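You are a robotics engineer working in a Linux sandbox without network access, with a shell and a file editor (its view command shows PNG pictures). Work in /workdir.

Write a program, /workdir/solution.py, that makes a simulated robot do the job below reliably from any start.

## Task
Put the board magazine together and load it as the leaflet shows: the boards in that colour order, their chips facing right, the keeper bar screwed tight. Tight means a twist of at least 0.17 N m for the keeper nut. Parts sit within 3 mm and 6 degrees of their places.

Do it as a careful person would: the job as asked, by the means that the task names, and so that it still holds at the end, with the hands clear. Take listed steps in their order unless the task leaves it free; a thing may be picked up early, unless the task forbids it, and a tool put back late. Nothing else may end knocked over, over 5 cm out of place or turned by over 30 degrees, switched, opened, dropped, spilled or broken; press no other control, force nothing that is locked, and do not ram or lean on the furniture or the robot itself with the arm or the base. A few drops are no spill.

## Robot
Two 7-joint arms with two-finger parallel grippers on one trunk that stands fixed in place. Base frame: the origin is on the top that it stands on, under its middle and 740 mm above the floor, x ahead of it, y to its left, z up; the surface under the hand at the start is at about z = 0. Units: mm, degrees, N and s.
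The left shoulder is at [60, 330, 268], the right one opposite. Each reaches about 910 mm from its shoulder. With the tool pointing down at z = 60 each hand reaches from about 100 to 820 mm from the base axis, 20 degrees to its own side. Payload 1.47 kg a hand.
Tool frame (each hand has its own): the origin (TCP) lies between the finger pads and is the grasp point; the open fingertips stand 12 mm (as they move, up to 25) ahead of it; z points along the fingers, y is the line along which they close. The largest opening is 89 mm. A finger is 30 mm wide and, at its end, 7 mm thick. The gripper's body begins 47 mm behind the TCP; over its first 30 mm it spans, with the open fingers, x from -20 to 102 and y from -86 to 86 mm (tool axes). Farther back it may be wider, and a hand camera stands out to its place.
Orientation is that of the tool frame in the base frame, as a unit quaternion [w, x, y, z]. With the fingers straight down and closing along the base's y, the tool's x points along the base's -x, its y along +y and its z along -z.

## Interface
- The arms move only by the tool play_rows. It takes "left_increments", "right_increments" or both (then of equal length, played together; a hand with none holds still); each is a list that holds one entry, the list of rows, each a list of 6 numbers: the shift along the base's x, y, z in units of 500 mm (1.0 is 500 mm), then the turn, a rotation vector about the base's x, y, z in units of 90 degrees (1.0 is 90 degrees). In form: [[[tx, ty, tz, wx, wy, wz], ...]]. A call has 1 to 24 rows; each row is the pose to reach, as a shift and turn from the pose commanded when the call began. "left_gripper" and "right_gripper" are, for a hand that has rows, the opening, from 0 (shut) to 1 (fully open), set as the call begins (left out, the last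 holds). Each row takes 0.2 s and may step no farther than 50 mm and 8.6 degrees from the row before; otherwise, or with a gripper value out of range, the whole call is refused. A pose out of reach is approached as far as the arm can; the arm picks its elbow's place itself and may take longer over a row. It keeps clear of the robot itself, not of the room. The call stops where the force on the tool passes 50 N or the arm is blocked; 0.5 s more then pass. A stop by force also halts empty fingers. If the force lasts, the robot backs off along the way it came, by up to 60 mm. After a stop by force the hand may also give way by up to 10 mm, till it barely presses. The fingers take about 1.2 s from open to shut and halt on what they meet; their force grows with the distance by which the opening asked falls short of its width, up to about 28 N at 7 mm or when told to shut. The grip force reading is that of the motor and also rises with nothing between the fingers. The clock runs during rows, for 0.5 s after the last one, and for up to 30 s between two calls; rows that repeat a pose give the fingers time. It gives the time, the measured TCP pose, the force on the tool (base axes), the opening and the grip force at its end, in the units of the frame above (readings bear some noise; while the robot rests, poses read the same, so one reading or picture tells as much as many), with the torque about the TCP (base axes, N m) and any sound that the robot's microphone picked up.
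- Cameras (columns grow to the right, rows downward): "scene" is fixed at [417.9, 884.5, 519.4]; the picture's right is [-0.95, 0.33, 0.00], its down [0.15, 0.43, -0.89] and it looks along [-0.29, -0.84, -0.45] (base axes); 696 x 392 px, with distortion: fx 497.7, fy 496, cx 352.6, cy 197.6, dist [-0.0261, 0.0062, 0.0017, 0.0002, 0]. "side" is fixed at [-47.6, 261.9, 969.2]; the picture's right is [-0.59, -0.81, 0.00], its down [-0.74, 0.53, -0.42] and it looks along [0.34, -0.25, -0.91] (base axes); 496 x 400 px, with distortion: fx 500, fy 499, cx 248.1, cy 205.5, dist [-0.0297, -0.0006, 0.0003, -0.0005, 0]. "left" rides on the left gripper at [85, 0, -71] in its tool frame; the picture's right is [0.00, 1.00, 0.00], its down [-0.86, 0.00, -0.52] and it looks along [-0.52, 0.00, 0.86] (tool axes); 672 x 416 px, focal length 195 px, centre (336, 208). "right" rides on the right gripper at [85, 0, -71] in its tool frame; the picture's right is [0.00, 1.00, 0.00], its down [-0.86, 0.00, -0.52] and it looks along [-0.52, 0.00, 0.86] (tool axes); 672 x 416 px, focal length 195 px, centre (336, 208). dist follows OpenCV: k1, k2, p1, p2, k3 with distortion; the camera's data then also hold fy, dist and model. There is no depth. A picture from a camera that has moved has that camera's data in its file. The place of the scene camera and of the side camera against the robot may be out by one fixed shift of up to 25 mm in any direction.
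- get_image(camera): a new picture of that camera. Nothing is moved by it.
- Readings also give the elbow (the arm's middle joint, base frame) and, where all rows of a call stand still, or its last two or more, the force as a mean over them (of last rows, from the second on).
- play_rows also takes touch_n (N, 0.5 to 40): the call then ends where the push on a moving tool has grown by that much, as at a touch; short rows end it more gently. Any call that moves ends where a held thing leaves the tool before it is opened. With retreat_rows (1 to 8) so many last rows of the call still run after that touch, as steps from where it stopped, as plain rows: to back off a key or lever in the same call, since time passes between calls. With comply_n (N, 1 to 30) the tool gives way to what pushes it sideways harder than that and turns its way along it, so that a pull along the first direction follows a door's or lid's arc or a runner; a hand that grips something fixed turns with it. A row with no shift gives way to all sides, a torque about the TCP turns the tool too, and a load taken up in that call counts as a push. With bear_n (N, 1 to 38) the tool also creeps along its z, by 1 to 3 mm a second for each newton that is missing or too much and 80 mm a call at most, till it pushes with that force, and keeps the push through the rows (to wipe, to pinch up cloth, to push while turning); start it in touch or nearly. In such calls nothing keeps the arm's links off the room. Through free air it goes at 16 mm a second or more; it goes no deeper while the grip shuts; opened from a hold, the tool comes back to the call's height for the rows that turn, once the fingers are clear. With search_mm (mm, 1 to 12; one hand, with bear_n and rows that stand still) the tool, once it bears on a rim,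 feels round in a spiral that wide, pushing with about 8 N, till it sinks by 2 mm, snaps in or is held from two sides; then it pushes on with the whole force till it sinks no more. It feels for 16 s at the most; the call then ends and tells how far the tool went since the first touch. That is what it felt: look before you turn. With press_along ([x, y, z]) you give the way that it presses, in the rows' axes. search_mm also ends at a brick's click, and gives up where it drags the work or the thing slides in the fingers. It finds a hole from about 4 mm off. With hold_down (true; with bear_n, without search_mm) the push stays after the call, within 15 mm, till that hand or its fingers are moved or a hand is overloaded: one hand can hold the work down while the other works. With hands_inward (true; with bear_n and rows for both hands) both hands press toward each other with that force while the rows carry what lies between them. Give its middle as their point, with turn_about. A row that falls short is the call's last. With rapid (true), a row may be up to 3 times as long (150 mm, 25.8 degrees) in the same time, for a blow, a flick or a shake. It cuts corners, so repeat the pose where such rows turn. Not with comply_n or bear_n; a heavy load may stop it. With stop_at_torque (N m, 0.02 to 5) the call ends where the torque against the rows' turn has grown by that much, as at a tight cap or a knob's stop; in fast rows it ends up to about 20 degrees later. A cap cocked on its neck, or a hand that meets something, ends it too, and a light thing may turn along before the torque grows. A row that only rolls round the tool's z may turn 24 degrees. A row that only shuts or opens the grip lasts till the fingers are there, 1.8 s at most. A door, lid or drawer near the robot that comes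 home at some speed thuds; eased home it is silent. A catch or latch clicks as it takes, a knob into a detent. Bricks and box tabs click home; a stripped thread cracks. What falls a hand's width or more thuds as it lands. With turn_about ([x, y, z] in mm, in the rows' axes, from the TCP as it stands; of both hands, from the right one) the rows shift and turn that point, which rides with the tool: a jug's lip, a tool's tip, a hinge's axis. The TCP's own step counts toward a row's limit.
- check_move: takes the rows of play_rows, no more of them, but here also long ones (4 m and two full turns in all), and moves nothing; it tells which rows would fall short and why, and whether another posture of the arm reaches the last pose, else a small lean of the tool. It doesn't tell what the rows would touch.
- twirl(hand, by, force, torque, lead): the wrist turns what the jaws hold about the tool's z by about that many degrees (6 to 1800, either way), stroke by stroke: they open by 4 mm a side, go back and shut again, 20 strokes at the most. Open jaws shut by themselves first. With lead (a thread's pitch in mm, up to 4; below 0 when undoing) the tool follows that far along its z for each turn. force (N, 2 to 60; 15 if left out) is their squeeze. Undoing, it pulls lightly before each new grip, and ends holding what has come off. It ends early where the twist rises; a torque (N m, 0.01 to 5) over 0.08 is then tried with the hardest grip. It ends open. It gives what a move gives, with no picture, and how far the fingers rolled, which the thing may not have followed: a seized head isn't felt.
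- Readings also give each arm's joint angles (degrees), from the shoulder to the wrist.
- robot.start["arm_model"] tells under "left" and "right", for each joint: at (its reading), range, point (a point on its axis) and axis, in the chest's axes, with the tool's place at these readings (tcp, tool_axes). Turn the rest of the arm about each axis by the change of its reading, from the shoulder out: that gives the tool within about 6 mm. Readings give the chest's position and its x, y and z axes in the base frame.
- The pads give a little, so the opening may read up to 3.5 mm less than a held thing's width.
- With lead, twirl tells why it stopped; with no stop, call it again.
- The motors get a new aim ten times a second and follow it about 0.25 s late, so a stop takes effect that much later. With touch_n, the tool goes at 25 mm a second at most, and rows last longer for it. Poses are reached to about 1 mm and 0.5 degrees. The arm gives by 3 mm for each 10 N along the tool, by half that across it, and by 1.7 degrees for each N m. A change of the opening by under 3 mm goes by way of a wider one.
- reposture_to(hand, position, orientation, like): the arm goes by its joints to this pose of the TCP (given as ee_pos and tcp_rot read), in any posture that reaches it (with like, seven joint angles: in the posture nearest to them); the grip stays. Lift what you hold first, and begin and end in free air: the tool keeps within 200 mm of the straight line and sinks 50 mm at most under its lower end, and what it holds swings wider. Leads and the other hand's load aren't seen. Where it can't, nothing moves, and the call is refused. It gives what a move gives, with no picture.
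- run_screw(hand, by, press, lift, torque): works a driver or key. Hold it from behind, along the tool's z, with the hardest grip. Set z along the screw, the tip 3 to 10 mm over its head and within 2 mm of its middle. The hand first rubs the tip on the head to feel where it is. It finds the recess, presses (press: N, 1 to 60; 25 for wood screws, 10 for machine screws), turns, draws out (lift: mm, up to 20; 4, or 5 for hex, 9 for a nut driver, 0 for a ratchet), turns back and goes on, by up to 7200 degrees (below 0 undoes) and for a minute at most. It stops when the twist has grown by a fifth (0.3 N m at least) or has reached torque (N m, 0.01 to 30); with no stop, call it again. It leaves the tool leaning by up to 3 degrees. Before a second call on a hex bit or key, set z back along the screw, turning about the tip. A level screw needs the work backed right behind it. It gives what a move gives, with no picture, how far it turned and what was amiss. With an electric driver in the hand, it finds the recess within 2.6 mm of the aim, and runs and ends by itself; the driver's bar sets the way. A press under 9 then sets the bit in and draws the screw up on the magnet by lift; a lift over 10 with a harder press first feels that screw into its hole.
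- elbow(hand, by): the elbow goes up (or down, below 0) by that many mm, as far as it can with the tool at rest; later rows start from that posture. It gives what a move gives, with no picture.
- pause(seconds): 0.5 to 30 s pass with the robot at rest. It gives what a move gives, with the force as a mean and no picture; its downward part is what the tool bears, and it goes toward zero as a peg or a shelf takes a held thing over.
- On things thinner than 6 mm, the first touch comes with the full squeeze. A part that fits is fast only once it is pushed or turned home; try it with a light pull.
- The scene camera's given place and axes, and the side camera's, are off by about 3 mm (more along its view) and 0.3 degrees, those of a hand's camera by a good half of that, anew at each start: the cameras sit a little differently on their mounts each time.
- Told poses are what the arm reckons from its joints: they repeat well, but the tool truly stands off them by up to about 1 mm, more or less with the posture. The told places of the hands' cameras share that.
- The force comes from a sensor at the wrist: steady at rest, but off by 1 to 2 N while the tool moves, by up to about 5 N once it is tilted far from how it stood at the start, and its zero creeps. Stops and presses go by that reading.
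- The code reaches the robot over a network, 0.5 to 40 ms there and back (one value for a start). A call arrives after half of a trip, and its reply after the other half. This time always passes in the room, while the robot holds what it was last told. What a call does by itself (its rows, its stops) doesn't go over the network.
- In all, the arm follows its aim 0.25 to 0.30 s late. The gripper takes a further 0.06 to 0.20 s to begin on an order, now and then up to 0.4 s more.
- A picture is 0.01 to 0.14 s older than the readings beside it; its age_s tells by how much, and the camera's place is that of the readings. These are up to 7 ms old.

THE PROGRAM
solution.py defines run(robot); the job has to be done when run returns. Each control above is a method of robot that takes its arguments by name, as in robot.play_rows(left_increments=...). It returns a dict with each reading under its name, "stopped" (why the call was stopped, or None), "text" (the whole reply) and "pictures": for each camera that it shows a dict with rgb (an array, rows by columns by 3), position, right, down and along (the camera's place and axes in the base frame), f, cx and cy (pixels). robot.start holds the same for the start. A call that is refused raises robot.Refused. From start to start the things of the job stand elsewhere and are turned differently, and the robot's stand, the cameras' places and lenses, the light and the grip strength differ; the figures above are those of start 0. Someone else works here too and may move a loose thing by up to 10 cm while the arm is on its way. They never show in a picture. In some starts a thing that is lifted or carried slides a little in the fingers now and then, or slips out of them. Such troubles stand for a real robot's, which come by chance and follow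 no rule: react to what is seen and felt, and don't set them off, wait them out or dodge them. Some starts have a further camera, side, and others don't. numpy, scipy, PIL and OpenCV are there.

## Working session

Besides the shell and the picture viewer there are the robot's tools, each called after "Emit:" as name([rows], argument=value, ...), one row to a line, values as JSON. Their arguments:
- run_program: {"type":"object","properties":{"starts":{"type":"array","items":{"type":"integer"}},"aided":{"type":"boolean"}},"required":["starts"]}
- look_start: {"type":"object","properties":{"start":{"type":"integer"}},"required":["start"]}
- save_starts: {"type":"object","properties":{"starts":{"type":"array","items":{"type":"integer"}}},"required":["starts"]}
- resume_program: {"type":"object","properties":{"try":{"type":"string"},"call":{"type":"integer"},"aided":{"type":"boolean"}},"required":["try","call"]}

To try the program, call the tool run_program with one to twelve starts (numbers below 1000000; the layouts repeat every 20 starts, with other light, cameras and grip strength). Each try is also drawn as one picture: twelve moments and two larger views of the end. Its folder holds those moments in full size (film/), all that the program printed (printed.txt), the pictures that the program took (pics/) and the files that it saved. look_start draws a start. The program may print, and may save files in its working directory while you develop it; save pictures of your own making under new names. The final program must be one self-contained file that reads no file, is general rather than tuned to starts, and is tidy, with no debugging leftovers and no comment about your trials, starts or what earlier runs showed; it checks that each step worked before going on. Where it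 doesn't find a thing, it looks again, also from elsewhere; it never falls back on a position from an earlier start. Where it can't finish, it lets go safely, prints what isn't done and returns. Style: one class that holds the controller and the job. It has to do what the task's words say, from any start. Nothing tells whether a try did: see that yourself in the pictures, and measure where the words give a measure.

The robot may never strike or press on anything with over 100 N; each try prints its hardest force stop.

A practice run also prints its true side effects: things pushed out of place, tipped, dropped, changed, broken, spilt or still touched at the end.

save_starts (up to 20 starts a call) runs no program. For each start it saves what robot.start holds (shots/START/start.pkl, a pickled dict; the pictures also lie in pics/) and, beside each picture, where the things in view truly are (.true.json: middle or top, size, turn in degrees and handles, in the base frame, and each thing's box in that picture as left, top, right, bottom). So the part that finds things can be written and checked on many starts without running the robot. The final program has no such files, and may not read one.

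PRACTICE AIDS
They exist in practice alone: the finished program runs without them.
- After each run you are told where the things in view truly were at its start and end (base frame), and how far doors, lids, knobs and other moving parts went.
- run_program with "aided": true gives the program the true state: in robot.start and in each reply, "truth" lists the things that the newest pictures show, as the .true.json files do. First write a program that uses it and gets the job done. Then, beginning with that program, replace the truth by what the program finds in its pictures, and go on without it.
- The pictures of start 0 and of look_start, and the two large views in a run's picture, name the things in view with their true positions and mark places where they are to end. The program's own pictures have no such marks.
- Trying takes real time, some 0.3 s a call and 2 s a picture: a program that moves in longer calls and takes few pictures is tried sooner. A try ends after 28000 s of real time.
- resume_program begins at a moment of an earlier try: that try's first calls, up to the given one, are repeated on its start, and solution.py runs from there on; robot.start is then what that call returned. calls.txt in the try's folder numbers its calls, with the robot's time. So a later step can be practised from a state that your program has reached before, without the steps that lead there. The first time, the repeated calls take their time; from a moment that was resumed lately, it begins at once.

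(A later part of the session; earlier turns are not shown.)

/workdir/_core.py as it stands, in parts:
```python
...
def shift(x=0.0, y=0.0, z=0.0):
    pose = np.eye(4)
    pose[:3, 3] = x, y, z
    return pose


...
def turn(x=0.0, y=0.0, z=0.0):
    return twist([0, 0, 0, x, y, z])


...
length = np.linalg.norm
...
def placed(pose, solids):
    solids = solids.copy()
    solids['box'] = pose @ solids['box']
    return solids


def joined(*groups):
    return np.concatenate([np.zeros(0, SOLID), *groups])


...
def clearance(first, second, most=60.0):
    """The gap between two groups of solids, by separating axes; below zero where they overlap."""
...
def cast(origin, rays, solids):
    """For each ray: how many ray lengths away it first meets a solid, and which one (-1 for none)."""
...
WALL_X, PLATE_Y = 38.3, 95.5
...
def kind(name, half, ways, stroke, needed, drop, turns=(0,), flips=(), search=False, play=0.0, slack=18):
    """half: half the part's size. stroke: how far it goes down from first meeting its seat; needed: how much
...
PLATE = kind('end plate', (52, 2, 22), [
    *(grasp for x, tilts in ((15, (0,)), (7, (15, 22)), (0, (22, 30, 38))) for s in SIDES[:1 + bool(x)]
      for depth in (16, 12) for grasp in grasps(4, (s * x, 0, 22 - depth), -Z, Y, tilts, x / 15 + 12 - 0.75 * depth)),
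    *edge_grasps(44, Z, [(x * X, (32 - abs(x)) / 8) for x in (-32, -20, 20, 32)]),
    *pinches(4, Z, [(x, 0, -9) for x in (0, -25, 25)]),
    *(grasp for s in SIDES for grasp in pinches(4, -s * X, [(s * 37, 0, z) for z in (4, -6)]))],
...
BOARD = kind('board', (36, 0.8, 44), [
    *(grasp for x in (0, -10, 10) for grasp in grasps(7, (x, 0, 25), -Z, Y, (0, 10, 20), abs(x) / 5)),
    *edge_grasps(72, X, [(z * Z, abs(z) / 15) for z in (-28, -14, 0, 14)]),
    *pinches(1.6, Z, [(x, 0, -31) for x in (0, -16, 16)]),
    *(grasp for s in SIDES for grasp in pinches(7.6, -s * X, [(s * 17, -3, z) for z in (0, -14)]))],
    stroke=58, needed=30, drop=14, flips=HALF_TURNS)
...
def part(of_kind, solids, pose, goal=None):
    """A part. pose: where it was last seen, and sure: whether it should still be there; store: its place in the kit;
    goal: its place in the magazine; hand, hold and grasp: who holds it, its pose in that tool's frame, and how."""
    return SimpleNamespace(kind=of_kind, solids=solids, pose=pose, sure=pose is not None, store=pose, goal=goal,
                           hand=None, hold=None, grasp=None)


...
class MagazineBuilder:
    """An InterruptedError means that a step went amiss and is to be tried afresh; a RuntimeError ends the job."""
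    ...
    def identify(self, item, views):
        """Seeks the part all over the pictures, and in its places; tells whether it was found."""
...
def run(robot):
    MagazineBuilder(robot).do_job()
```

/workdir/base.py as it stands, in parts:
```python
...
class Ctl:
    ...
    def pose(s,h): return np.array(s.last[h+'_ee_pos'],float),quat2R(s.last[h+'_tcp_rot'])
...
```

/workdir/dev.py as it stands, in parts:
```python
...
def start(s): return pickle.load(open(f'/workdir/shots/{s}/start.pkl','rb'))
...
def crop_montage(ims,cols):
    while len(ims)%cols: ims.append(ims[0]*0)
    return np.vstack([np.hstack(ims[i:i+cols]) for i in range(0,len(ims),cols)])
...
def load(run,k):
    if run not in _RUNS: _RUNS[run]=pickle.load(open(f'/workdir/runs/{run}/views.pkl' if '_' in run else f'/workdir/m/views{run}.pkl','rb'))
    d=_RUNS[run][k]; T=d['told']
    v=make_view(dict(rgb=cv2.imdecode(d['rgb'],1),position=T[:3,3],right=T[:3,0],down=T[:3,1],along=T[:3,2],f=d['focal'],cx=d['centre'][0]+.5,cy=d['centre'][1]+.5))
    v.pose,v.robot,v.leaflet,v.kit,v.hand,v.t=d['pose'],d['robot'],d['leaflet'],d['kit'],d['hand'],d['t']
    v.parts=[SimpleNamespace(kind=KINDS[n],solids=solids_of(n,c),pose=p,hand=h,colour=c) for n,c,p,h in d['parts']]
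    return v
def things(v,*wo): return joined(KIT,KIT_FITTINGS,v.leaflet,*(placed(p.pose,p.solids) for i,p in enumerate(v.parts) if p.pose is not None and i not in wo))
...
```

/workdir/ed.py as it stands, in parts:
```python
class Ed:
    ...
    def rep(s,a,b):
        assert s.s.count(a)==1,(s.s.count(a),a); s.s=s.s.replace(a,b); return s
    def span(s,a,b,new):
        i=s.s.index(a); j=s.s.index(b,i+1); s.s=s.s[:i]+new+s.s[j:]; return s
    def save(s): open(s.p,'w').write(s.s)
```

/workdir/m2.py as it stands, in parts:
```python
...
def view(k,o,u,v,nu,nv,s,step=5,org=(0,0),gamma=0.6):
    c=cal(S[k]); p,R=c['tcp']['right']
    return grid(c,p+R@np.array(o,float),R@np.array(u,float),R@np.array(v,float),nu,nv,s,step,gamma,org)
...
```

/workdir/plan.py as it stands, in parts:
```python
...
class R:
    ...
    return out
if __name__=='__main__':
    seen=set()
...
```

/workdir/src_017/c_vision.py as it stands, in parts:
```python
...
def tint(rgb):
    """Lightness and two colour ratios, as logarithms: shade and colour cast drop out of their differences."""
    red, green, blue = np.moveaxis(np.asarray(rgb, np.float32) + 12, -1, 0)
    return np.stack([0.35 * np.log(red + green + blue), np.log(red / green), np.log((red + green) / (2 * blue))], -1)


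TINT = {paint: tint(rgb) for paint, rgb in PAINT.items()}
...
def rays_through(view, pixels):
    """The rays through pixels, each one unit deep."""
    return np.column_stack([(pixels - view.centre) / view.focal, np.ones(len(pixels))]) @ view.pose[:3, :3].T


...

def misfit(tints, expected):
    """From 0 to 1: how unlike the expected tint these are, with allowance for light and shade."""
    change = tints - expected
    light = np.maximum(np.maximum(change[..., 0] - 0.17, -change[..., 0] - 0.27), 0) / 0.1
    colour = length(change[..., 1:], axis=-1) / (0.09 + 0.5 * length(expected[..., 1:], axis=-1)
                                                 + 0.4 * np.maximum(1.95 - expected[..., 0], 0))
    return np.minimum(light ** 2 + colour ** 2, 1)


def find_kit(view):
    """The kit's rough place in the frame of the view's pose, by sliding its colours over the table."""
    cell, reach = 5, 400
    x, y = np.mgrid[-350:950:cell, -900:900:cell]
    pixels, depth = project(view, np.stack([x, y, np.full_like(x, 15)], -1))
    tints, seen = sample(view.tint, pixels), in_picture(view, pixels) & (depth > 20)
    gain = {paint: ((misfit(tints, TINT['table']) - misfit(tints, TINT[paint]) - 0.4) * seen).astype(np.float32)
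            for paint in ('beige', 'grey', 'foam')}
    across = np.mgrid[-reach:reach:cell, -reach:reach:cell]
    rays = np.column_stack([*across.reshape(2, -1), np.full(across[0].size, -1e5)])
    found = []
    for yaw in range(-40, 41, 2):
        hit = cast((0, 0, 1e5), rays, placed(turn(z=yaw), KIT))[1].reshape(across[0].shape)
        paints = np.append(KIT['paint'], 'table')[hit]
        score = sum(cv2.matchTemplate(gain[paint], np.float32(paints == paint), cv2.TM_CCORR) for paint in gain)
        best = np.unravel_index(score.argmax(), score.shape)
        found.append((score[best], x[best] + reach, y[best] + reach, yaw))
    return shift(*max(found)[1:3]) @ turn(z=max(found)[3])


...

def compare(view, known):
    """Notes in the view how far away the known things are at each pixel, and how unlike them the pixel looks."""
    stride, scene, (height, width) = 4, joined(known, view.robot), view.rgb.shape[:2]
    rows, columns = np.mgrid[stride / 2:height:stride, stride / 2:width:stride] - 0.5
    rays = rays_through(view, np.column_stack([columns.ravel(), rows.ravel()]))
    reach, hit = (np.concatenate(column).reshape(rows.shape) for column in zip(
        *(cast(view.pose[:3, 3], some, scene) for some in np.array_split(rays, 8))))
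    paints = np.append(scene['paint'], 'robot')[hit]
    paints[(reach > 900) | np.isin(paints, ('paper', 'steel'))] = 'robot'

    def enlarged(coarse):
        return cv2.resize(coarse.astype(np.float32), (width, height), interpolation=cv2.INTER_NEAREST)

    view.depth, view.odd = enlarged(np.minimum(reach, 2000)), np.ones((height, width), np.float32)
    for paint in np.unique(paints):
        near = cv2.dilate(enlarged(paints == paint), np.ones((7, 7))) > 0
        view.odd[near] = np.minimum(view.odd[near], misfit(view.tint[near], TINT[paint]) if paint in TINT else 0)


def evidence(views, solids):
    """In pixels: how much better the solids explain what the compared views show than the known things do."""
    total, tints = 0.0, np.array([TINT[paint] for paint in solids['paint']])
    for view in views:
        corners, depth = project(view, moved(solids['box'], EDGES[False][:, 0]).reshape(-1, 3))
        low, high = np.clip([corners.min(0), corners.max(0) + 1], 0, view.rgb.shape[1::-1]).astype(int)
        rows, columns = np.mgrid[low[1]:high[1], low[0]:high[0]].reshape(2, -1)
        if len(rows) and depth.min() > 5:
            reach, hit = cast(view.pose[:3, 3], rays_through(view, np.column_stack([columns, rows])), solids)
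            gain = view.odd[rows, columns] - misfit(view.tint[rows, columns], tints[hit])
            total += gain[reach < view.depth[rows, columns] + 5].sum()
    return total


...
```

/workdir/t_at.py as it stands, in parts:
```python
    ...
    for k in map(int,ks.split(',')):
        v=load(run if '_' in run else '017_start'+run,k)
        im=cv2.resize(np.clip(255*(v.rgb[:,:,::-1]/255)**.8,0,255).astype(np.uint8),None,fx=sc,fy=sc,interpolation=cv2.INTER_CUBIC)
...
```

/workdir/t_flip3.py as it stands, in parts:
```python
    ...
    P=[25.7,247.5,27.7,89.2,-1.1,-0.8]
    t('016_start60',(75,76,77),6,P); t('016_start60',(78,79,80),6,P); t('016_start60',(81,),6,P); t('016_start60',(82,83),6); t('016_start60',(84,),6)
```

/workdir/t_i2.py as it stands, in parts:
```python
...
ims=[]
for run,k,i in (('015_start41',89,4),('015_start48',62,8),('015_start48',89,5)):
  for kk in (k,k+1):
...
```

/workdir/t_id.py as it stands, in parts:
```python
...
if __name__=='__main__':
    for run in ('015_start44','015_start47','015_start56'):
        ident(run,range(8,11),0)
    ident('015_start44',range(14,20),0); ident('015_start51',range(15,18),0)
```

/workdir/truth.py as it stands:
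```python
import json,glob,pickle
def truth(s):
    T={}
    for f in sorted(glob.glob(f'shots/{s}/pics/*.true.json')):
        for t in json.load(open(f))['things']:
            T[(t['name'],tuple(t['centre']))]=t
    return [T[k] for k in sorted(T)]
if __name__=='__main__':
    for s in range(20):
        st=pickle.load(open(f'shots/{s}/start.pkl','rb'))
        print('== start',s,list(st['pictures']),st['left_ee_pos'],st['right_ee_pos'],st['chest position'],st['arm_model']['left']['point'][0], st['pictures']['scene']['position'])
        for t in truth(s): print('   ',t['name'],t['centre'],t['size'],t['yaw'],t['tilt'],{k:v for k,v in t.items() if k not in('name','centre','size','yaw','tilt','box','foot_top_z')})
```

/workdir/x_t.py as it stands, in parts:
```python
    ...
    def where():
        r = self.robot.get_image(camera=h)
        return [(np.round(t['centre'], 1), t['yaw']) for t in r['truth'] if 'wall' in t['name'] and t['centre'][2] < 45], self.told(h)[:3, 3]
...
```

View /workdir/v/a.png

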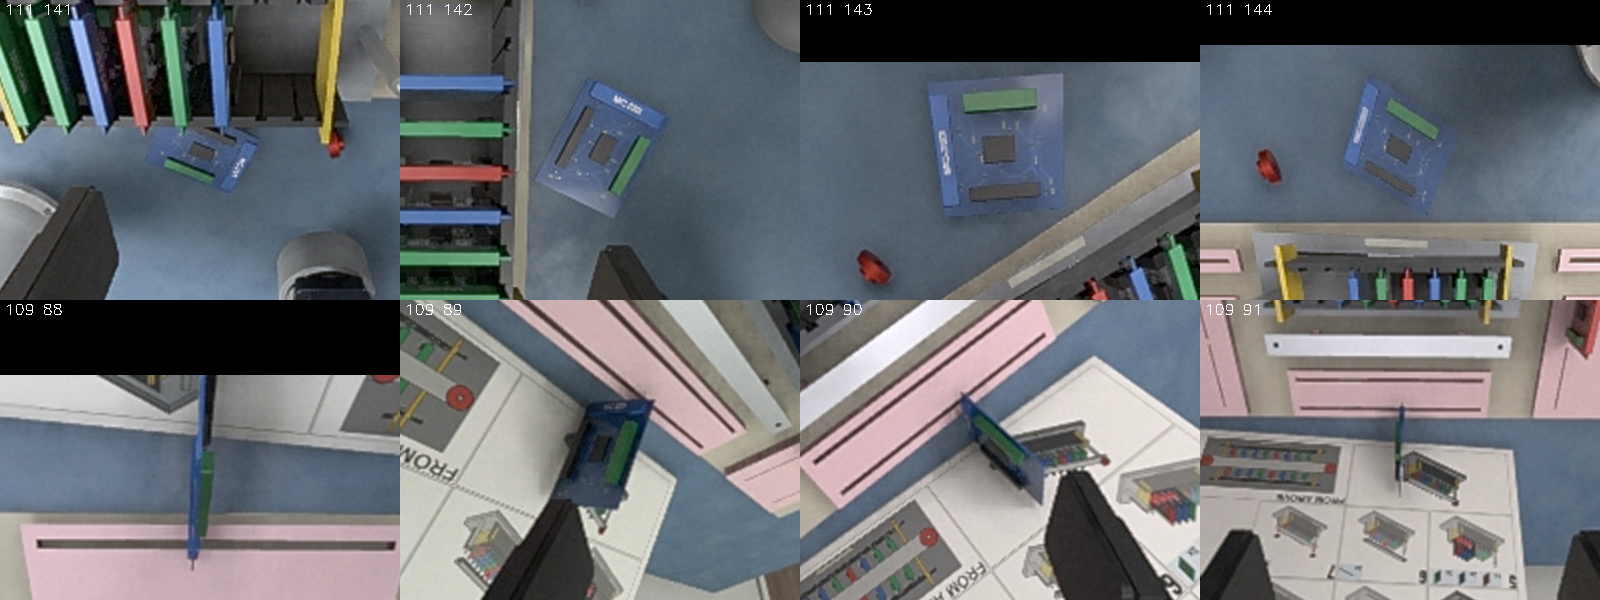

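```bash
cd /workdir && cat > t_reg.py <<'EOF'
from dev import *
from plan import R
import multiprocessing as mp, re
C=[('015_start44',0,(8,10),None),('015_start47',0,(8,10),None),('015_start56',0,(8,10),None),('015_start51',1,(15,17),(84,-1,35)),('016_start60',1,(15,17),(162,0,44)),
('100',0,(8,10),(40,5,31)),('100',0,(11,13),(40,5,31)),('102',1,(15,17),(5,-1,33)),('102',1,(18,20),(5,-1,33)),('103',0,(9,11),(34,7,33)),('103',0,(12,14),(34,7,33)),('103',0,(15,20),(34,7,33)),
('105',0,(9,11),(7,0,33)),('105',0,(12,17),(7,0,33)),('107',0,(9,11),(95,0,26)),('107',0,(12,14),(95,0,26)),('108',0,(8,10),(149,-6,53)),('108',0,(11,13),(149,-6,53)),('115',1,(15,17),(81,4,30)),('115',1,(18,20),(81,4,30)),('111',1,(17,19),(162,0,44)),
('100',2,(34,36),(-70,209,9)),('100',2,(37,39),(-70,209,9)),('101',3,(36,38),(-33,-206,21)),('104',3,(32,34),(-14,-226,23)),('104',3,(36,38),(59,-450,3)),('106',3,(33,35),(7,-109,77)),('109',3,(32,34),(0,-99,86)),('111',2,(34,36),(0,95,65)),('016_start69',3,(31,33),(-36,-225,30)),
('015_start48',8,(67,69),(0,78,72)),('016_start60',6,(75,77),(26,248,28)),('016_start60',6,(78,80),(26,248,28)),('016_start66',5,(83,85),(0,-57,72)),('016_start74',11,(46,48),(124,-183,23)),('016_start74',11,(50,52),(59,-484,2)),
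('100',10,(62,64),(59,-276,27)),('100',10,(65,67),(59,-276,27)),('100',4,(107,109),(122,-91,24)),('100',4,(110,112),(122,-91,24)),('101',6,(88,90),(168,73,27)),('104',5,(92,94),(7,-57,115)),('104',5,(101,103),(7,-57,115)),('106',11,(57,59),(130,-162,22)),('106',6,(95,97),(128,22,26)),('106',6,(102,104),(139,45,23)),
('109',5,(88,90),(202,12,55)),('109',5,(91,96),(202,12,55)),('111',8,(113,115),(97,-98,31)),('111',5,(141,143),(-126,4,4)),('111',5,(144,149),(-126,4,4)),
('016_start62',12,(94,96),(79,2,20)),('016_start66',12,(94,96),(81,0,20)),('016_start66',12,(104,106),(61,-470,4)),('100',12,(124,126),(82,0,20)),('100',12,(127,129),(82,0,20)),('101',12,(116,118),(97,-19,20)),('101',12,(123,125),(97,-19,20)),('101',12,(143,145),(86,-20,20)),('104',12,(119,121),(67,0,17)),('104',12,(122,124),(67,0,17)),('104',12,(131,133),(67,0,17)),
('100',14,(137,139),(-179,330,10)),('100',13,(154,156),(-134,-125,10)),('101',13,(170,172),(-10,-263,21)),('101',13,(173,175),(-10,-263,21)),('104',13,(134,136),(-70,370,12)),('106',14,(138,140),(250,254,9)),('016_start62',14,(117,119),(163,-338,15)),('016_start66',13,(133,135),(6,-163,19)),('016_start74',14,(115,117),(8,343,17)),('016_start75',13,(100,102),(174,161,17))]
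def one(c):
    run,i,(a,z),T=c; run=run if '_' in run else '017_start'+run
    V=[load(run,k) for k in range(a,z+1)]; r=R(); r.start=dict(start(0)); b=MagazineBuilder(r)
    b.leaflet=V[-1].leaflet; b.parts=[part(p.kind,p.solids,p.pose) for p in V[-1].parts]; it=b.parts[i]; it.pose=None
    it.store=load(run,7).parts[i].pose if i<13 else None
    if i<2: it.goal=shift(WALL_X*(2*i-1),0,50)@turn(z=-90*(2*i-1))
    t=time.time(); ok=b.identify(it,V); t=time.time()-t
    if not ok: return f'{run[-3:]} {i} {a} LOST'
    e=it.pose[:3,3]-(T or 0); gap=clearance(placed(it.pose,it.solids),b.things(it))
    return f"{run[-3:]} {i} {a} {'ok ' if length(e)<3.2 else 'OFF'} {e.round().astype(int).tolist()} up{(it.pose[2,:3]*100).round().astype(int).tolist()} g{gap:.1f} {t:.0f}s".replace(', ',',')
if __name__=='__main__':
    S=[c for c in C if re.search(sys.argv[1],f'{c[0][-3:]} p{c[1]} v{c[2][0]} ')]
    with mp.Pool(2) as p: O=p.map(one,S,1)
    for k in range(0,len(O),3): print(''.join(o.ljust(56) for o in O[k:k+3]))
EOF
export OMP_NUM_THREADS=1 OPENBLAS_NUM_THREADS=1; time python3 t_reg.py . | tee reg0.txt
```

```text
t44 0 8 OFF [130,0,44] up[0,0,100] g-12.0 8s            t47 0 8 OFF [130,0,44] up[0,0,100] g-12.0 8s            t56 0 8 OFF [130,0,44] up[0,0,100] g-12.0 8s            
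t51 1 15 ok  [-1,0,1] up[1,76,66] g-2.6 12s             t60 1 15 ok  [0,0,0] up[0,5,100] g-12.1 9s              100 0 8 OFF [-2,-1,-3] up[-4,100,2] g-8.5 11s           
100 0 11 OFF [-4,0,2] up[0,100,0] g0.2 11s              102 1 15 ok  [0,1,-1] up[1,100,4] g-2.4 11s             102 1 18 ok  [0,0,0] up[0,100,-2] g-1.5 11s             
103 0 9 LOST                                            103 0 12 LOST                                           103 0 15 LOST                                           
105 0 9 LOST                                            105 0 12 LOST                                           107 0 9 ok  [0,0,0] up[0,-100,3] g-0.6 11s              
107 0 12 ok  [-2,0,0] up[0,-100,-2] g-0.3 11s           108 0 8 OFF [0,0,9] up[3,48,88] g-10.2 11s              108 0 11 OFF [0,0,6] up[0,48,88] g-10.3 11s             
115 1 15 ok  [0,0,1] up[1,100,10] g0.2 11s              115 1 18 OFF [1,-4,-9] up[-4,100,-8] g-10.2 11s         111 1 17 OFF [4,2,2] up[0,19,-98] g-8.1 11s             
100 2 34 ok  [0,0,0] up[0,97,-26] g-0.8 2s              100 2 37 ok  [1,0,2] up[1,98,-22] g0.2 2s               101 3 36 ok  [0,0,0] up[0,-100,1] g-0.8 2s              
104 3 32 ok  [0,0,0] up[0,100,0] g1.1 2s                104 3 36 ok  [0,0,0] up[1,-100,1] g0.0 2s               106 3 33 ok  [1,0,0] up[61,0,80] g-1.6 2s               
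109 3 32 ok  [0,0,0] up[0,0,100] g-0.4 2s               111 2 34 ok  [0,0,0] up[1,2,100] g-0.9 2s               t69 3 31 ok  [0,0,0] up[0,0,100] g-12.0 2s              
t48 8 67 OFF [-2,-24,-6] up[14,64,75] g-32.4 4s         t60 6 75 ok  [0,1,-1] up[0,100,3] g-0.8 4s              t60 6 78 ok  [0,0,0] up[0,100,2] g0.5 3s                
t66 5 83 ok  [0,2,-1] up[0,1,100] g-2.8 4s              t74 11 46 ok  [0,0,0] up[0,-97,-25] g-0.1 4s            t74 11 50 ok  [0,1,0] up[-2,-100,4] g-1.3 4s            
100 10 62 ok  [0,-1,0] up[2,100,-2] g-0.7 3s            100 10 65 ok  [0,0,0] up[0,100,-1] g-0.0 3s             100 4 107 ok  [0,0,1] up[1,-99,11] g-0.7 4s             
100 4 110 ok  [1,0,0] up[0,-100,10] g-1.0 4s            101 6 88 ok  [0,0,0] up[1,98,-20] g-0.9 4s              104 5 92 ok  [0,1,0] up[-18,4,98] g-4.8 4s              
104 5 101 ok  [0,0,0] up[-19,4,98] g-4.4 4s             106 11 57 ok  [0,1,0] up[0,95,31] g-0.3 4s              106 6 95 ok  [0,0,0] up[0,100,1] g-1.0 3s               
106 6 102 ok  [0,0,0] up[1,-100,9] g-0.9 4s             109 5 88 LOST                                           109 5 91 LOST                                           
111 8 113 ok  [0,0,0] up[-3,99,-16] g-0.3 3s            111 5 141 LOST                                          111 5 144 LOST                                          
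t62 12 94 ok  [0,-1,0] up[0,14,99] g-1.8 2s             t66 12 94 ok  [0,-1,0] up[0,-2,100] g-0.5 2s            t66 12 104 ok  [0,0,0] up[0,5,100] g-1.2 2s             
100 12 124 ok  [0,0,0] up[0,-1,100] g0.1 2s             100 12 127 ok  [0,0,0] up[0,-6,100] g-0.9 2s            101 12 116 ok  [0,0,1] up[0,-3,100] g0.4 2s             
101 12 123 ok  [0,0,0] up[0,1,100] g-0.2 2s             101 12 143 ok  [0,1,0] up[0,-4,100] g-0.6 2s            104 12 119 OFF [1,1,-4] up[0,1,100] g-3.6 2s            
104 12 122 LOST                                         104 12 131 ok  [-2,-1,1] up[-1,13,99] g-3.2 2s          100 14 137 ok  [0,0,0] up[0,0,100] g-0.5 3s             
100 13 154 ok  [0,0,0] up[0,0,100] g-0.0 2s             101 13 170 OFF [-1,2,4] up[0,71,71] g-1.2 3s            101 13 173 ok  [0,0,0] up[-58,-9,-81] g-2.0 2s          
104 13 134 ok  [1,1,0] up[0,71,71] g0.3 3s              106 14 138 ok  [0,0,0] up[0,0,100] g-1.0 2s             t62 14 117 ok  [0,0,-2] up[0,0,-100] g0.5 3s            
t66 13 133 ok  [-1,0,3] up[0,71,71] g0.7 2s             t74 14 115 ok  [1,1,1] up[0,0,100] g-0.2 2s             t75 13 100 ok  [0,0,2] up[0,0,100] g0.4 2s              
real	3m1.072s
user	5m48.553s
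sys	0m10.836s
```

```bash
cd /workdir && python3 - <<'EOF'
from ed import Ed
e=Ed('src/c_vision.py')
e.span('def misfit(','def find_kit(','''def misfit(tints, expected):
    """From 0 to 1: how unlike the expected tint these are, with allowance for light and shade. Glare makes
    a dark paint much lighter and a strong one paler."""
    darkness, hue = np.maximum(2 - expected[..., 0], 0), expected[..., 1:]
    strength = length(hue, axis=-1)
    share = np.clip((tints[..., 1:] * hue).sum(-1) / np.maximum(strength, 0.01) ** 2, np.where(strength > 0.5, 0.5, 1), 1)
    lighter = tints[..., 0] - expected[..., 0]
    light = np.maximum(np.maximum(lighter - 0.17 - 0.6 * darkness, -lighter - 0.27), 0) / 0.1
    colour = length(tints[..., 1:] - share[..., None] * hue, axis=-1) / (0.09 + 0.5 * share * strength + 0.33 * darkness)
    return np.minimum(light ** 2 + colour ** 2, 1)


''')
e.span('def compare(','def evidence(','''def compare(view, known, masked=()):
    """Notes in the view how far away the known things are at each pixel, and how unlike them the pixel looks.
    On wide level faces smaller changes tell, and a pixel that looks like the rest of its face counts below zero."""
    stride, scene, (height, width) = 4, joined(known, view.robot), view.rgb.shape[:2]
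    rows, columns = np.mgrid[stride / 2:height:stride, stride / 2:width:stride] - 0.5
    rays = rays_through(view, np.column_stack([columns.ravel(), rows.ravel()]))
    reach, hit = (np.concatenate(column).reshape(rows.shape) for column in zip(
        *(cast(view.pose[:3, 3], some, scene) for some in np.array_split(rays, 8))))
    paints, reach = np.append(scene['paint'], 'robot')[hit], np.minimum(reach, 2000)
    paints[(reach > 900) | np.isin(paints, ('steel', *masked))] = 'robot'
    level = view.pose[2, 3] + reach * rays[:, 2].reshape(rows.shape) > scene['box'][hit, 2, 2:].sum(-1) - 0.1

    def enlarged(coarse):
        return cv2.resize(coarse.astype(np.float32), (width, height), interpolation=cv2.INTER_NEAREST)

    view.depth, view.odd = enlarged(reach), np.ones((height, width), np.float32)
    for paint in np.unique(paints):
        near = cv2.dilate(enlarged(paints == paint), np.ones((7, 7))) > 0
        view.odd[near] = np.minimum(view.odd[near], misfit(view.tint[near], TINT[paint]) if paint in TINT else 0)
    smooth = cv2.blur(view.tint, (3, 3))
    for paint in ('table', 'beige', 'grey', 'foam'):
        face = cv2.erode(enlarged((paints == paint) & level), np.ones((7, 7))) > 0
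        bare = smooth[face & (view.odd < 0.7)]
        if len(bare) > 300:
            change = smooth[face] - np.median(bare[bare[:, 0] >= np.percentile(bare[:, 0], 65)], 0)
            unlike = np.maximum(length(change[:, 1:], axis=1) / 0.07, -change[:, 0] / 0.07 * (paint == 'grey'))
            view.odd[face] = np.clip(1.4 * unlike - 1.8, -0.4, 1)


''')
e.save()
e=Ed('src/d_job.py')
e.rep('''        for view in views:
            compare(view, known)
        bulk''','''        for view in views:
            compare(view, known, ('paper',) * (not kind.thin))
        bulk''').save()
EOF
cat > t_odd.py <<'EOF'
from dev import *
ims=[]
for a in sys.argv[1:]:
    run,i,k=a.split(':'); v=load(run if '_' in run else '017_start'+run,int(k)); i=int(i)
    compare(v,things(v,i)); g=np.maximum(v.odd-misfit(v.tint,TINT[v.parts[i].solids['paint'][0]]),-1)
    f=lambda a: cv2.cvtColor(np.clip(128+127*a,0,255).astype(np.uint8),cv2.COLOR_GRAY2BGR)
    ims+=[cv2.resize(x,None,fx=.6,fy=.6,interpolation=cv2.INTER_AREA) for x in (np.clip(v.rgb[:,:,::-1],0,255).astype(np.uint8),f(g))]
cv2.imwrite('v/a.png',crop_montage(ims,4))
EOF
python3 t_odd.py 103:0:10 103:0:13 102:1:19 115:1:18 111:5:142 111:5:147 109:5:89 104:12:132
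```

```text
(no output)
```

View /workdir/v/a.png

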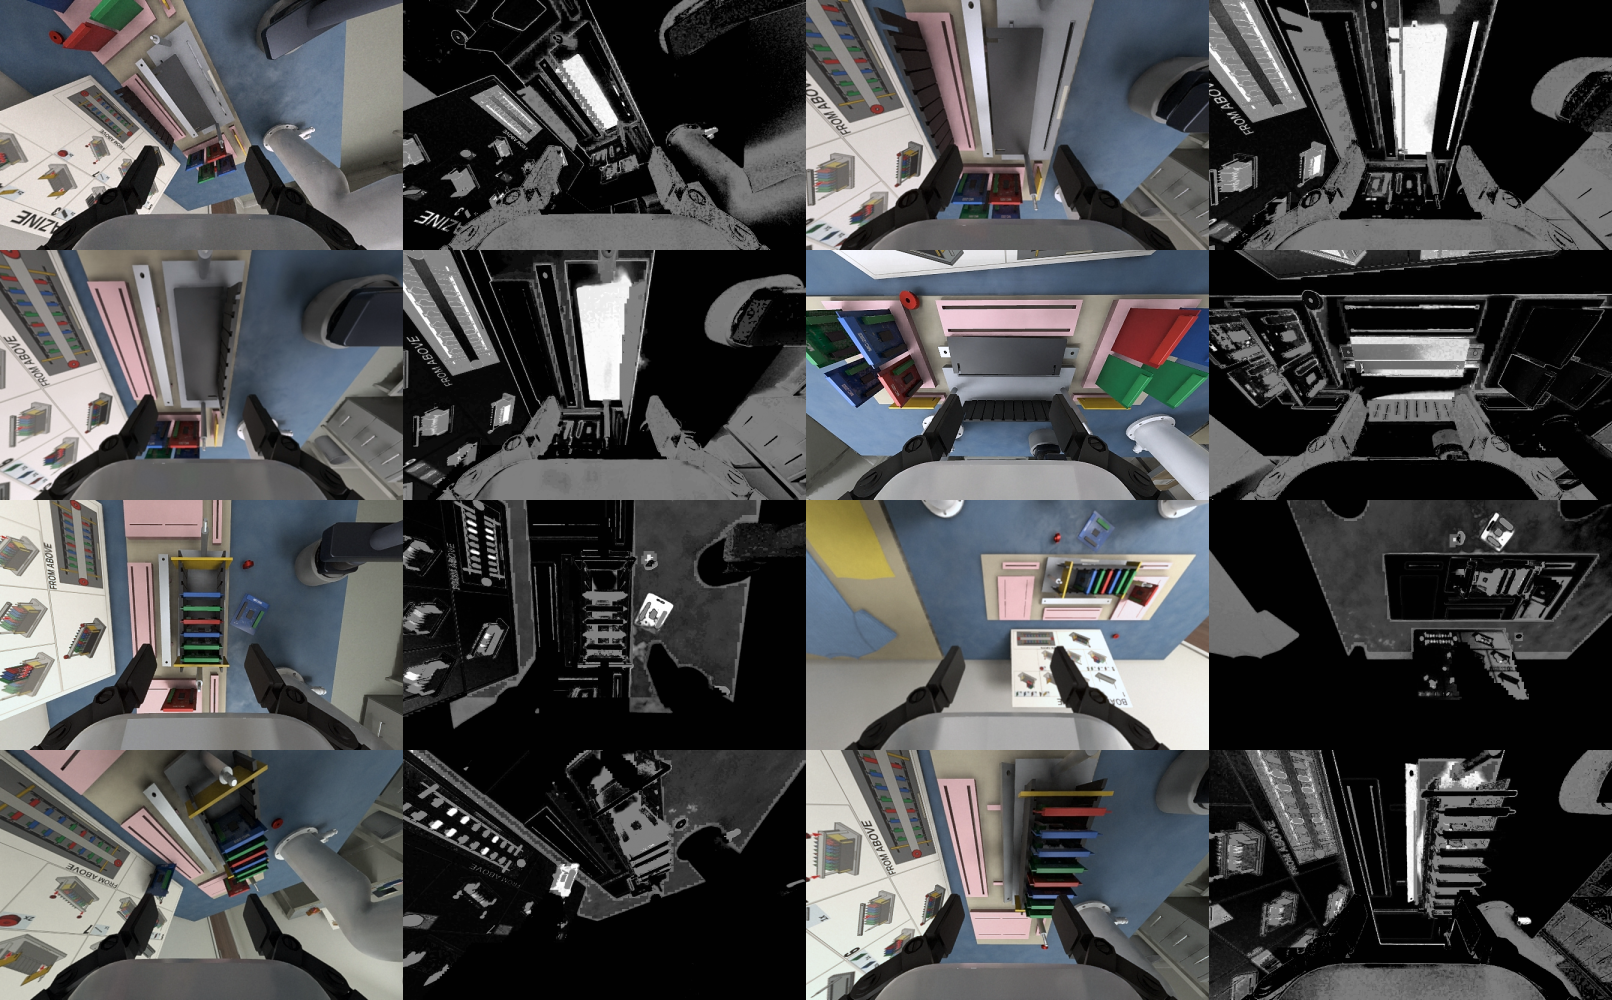

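```bash
cd /workdir && python3 - <<'EOF'
from ed import Ed
e=Ed('src/d_job.py')
e.rep("('paper',) * (not kind.thin))","() if kind in (BOARD, PLATE) else ('paper',))").save()
e=Ed('src/c_vision.py')
e.rep("masked=()","masked=('paper',)").save()
e=Ed('t_reg.py')
e.rep("    t=time.time(); ok=","    if i>3 and T and abs(T[0])<1 and T[2]==72: it.goal=shift(*T)\n    t=time.time(); ok=").save()
EOF
export OMP_NUM_THREADS=1 OPENBLAS_NUM_THREADS=1; time python3 t_reg.py . > reg1.txt; cat > regdiff.py <<'EOF'
import sys
def rd(f): return [l[k:k+56].strip() for l in open(f) for k in (0,56,112) if l[k:k+56].strip()]
A={tuple(x.split()[:3]):x for x in rd(sys.argv[1])}
for x in rd(sys.argv[2]):
    a=A.get(tuple(x.split()[:3]),'')
    if ' ok ' not in x or ' ok ' not in a: print(x.ljust(56),'was',' '.join(a.split()[3:]))
EOF
python3 regdiff.py reg0.txt reg1.txt
```

```text
t44 0 8 OFF [130,0,44] up[0,0,100] g-12.0 8s             was OFF [130,0,44] up[0,0,100] g-12.0 8s
t47 0 8 LOST                                             was OFF [130,0,44] up[0,0,100] g-12.0 8s
t56 0 8 LOST                                             was OFF [130,0,44] up[0,0,100] g-12.0 8s
100 0 8 OFF [-4,0,2] up[0,100,1] g-0.6 11s               was OFF [-2,-1,-3] up[-4,100,2] g-8.5 11s
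100 0 11 OFF [-4,0,2] up[0,100,0] g0.2 12s               was OFF [-4,0,2] up[0,100,0] g0.2 11s
103 0 9 ok  [0,0,1] up[0,100,-4] g-0.8 12s               was LOST
103 0 12 ok  [0,0,0] up[0,100,0] g0.0 12s                was LOST
103 0 15 ok  [0,-1,0] up[0,100,-1] g-1.1 23s             was LOST
105 0 9 ok  [0,0,-2] up[0,100,0] g-2.2 12s               was LOST
105 0 12 ok  [0,-1,-2] up[0,-100,-4] g-0.5 22s           was LOST
108 0 8 OFF [1,0,6] up[0,48,87] g-10.7 11s               was OFF [0,0,9] up[3,48,88] g-10.2 11s
108 0 11 OFF [2,-1,-8] up[2,66,75] g-21.5 11s            was OFF [0,0,6] up[0,48,88] g-10.3 11s
115 1 18 ok  [0,0,1] up[0,100,10] g0.0 12s               was OFF [1,-4,-9] up[-4,100,-8] g-10.2 11s
111 1 17 LOST                                            was OFF [4,2,2] up[0,19,-98] g-8.1 11s
t48 8 67 OFF [0,-3,1] up[0,-4,100] g-2.8 4s              was OFF [-2,-24,-6] up[14,64,75] g-32.4 4s
t66 5 83 OFF [0,3,-1] up[1,5,100] g-3.2 4s               was ok [0,2,-1] up[0,1,100] g-2.8 4s
104 5 92 LOST                                            was ok [0,1,0] up[-18,4,98] g-4.8 4s
109 5 88 ok  [1,1,0] up[43,-1,-90] g-1.4 5s              was LOST
109 5 91 ok  [0,1,0] up[44,-2,-90] g-1.2 9s              was LOST
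111 5 141 ok  [0,0,-1] up[-1,-100,5] g-0.3 5s            was LOST
111 5 144 ok  [0,0,-2] up[1,-100,6] g-2.0 10s            was LOST
104 12 119 LOST                                          was OFF [1,1,-4] up[0,1,100] g-3.6 2s
104 12 122 LOST                                          was LOST
104 12 131 LOST                                          was ok [-2,-1,1] up[-1,13,99] g-3.2 2s
101 13 170 OFF [-1,1,3] up[0,71,71] g-1.5 3s             was OFF [-1,2,4] up[0,71,71] g-1.2 3s
real	3m31.296s
user	6m45.778s
sys	0m12.266s
```

```bash
cd /workdir && cat > t_dbg.py <<'EOF'
import t_reg,_core
from t_reg import *
rf=_core.ranked_fits; sp=_core.search_poses
def rf2(views,solids,known,guesses,*a):
    F=rf(views,solids,known,guesses,*a); seen=[]
    for p,s,e in F:
        if not any(length((p-q)[:3,3])<4 for q in seen) or s>.5: print('   ',p[:3,3].round(),p[2,:3].round(1),round(s,2),round(e),round(clearance(placed(p,solids),known),1)); seen.append(p)
    return F
def sp2(*a):
    P=sp(*a); print('  search',[(p[:3,3].round().tolist(),p[2,:3].round(1).tolist()) for p in P]); return P
_core.ranked_fits=rf2; _core.search_poses=sp2
for c in C:
    if re.search(sys.argv[1],f'{c[0][-3:]} p{c[1]} v{c[2][0]} '): print(one(c))
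EOF
python3 t_dbg.py 't47 p0|111 p1 |104 p5 v92|104 p12 v131' & python3 t_odd.py 015_start47:0:8 015_start47:0:9 111:1:17 111:1:18 104:5:92 104:5:93 104:12:131 104:12:133; wait
```

```text
  search [([133.0, -7.0, 39.0], [-0.1, 0.1, 1.0]), ([132.0, -16.0, 46.0], [0.0, -0.0, 1.0]), ([135.0, -21.0, 64.0], [-0.1, 0.1, 1.0])]
    [132.   0.  48.] [-0.  0.  1.] 0.68 -123 -8.7
    [132. -21.  50.] [0. 0. 1.] 0.52 -392 -8.2
    [132.  -0.  46.] [-0.  -0.1  1. ] 0.51 -481 -12.1
    [135.  -2.  44.] [-0.1  0.1  1. ] 0.34 -562 -19.0
    [133. -15.  48.] [ 0.   0.1 -1. ] 0.36 -779 -11.8
    [131. -16.  43.] [-0. -0.  1.] 0.4 -969 -15.1
    [134. -23.  54.] [ 0.1 -0.1  1. ] 0.24 -1688 -8.2
    [-39.  -0.  50.] [0.  0.1 1. ] 0.18 -17094 -14.9
t47 0 8 LOST
  search [([-23.0, 27.0, 50.0], [0.3, 0.7, -0.6]), ([-10.0, -35.0, 27.0], [0.0, -0.0, -1.0]), ([-15.0, -37.0, 18.0], [-0.1, -0.7, 0.7])]
    [-16. -43.  16.] [ 0.  -0.8  0.6] 0.17 3355 -26.8
    [-13. -36.  20.] [-0.   0.7 -0.7] 0.29 2838 -30.0
    [-19.  28.  44.] [-0.3 -0.6 -0.7] 0.2 2902 -26.5
    [162.   2.  41.] [-0.   0.1  1. ] 0.73 1773 -12.3
    [-11. -34.  28.] [ 0.  0. -1.] 0.16 1919 -40.6
    [-24.  23.  51.] [-0.2  0.8  0.6] 0.21 1832 -23.8
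    [-11. -37.  15.] [-0.  -0.7 -0.7] 0.06 496 -29.0
    [-30.  24.  53.] [ 0.2  0.6 -0.7] 0.58 -565 -18.3
    [37.  0. 51.] [ 0.1 -0.   1. ] 0.08 -15094 -22.3
111 1 17 LOST
  search [([-4.0, -52.0, 74.0], [-0.1, 0.3, 0.9]), ([-4.0, -52.0, 83.0], [-0.3, 0.3, 0.9]), ([3.0, -47.0, 75.0], [0.1, -0.4, 0.9])]
    [  1. -52.  78.] [-0.1  0.2  1. ] 0.35 907 -7.8
    [ -2. -53.  84.] [-0.3  0.2  0.9] 0.2 991 -17.6
    [ -1. -49.  75.] [ 0.1 -0.3  0.9] 0.21 950 -10.1
    [  3. -51.  73.] [-0.  -0.3 -1. ] 0.2 952 -5.9
    [  3. -47.  76.] [ 0.1 -0.3  0.9] 0.23 914 -7.0
    [ -5. -50.  84.] [ 0.4 -0.2  0.9] 0.16 869 -21.7
    [ -6. -49.  89.] [-0.5 -0.3 -0.8] 0.21 707 -25.7
    [118. 197.  53.] [0.  0.1 1. ] 0.15 -13350 -11.0
104 5 92 LOST
  search [([62.0, -1.0, 27.0], [0.1, 0.1, 1.0]), ([62.0, -11.0, 20.0], [0.1, -0.1, -1.0]), ([63.0, 9.0, 28.0], [0.1, 0.1, 1.0])]
    [ 62. -11.  20.] [ 0.1 -0.1 -1. ] 0.0 5455 -6.2
    [62. -0. 28.] [0.  0.3 0.9] 0.37 780 -2.7
    [61.  6. 32.] [0.2 0.  1. ] 0.29 -307 -6.8
    [99. -0. 22.] [-0. -0.  1.] 0.22 -19202 1.2
104 12 131 LOST
```

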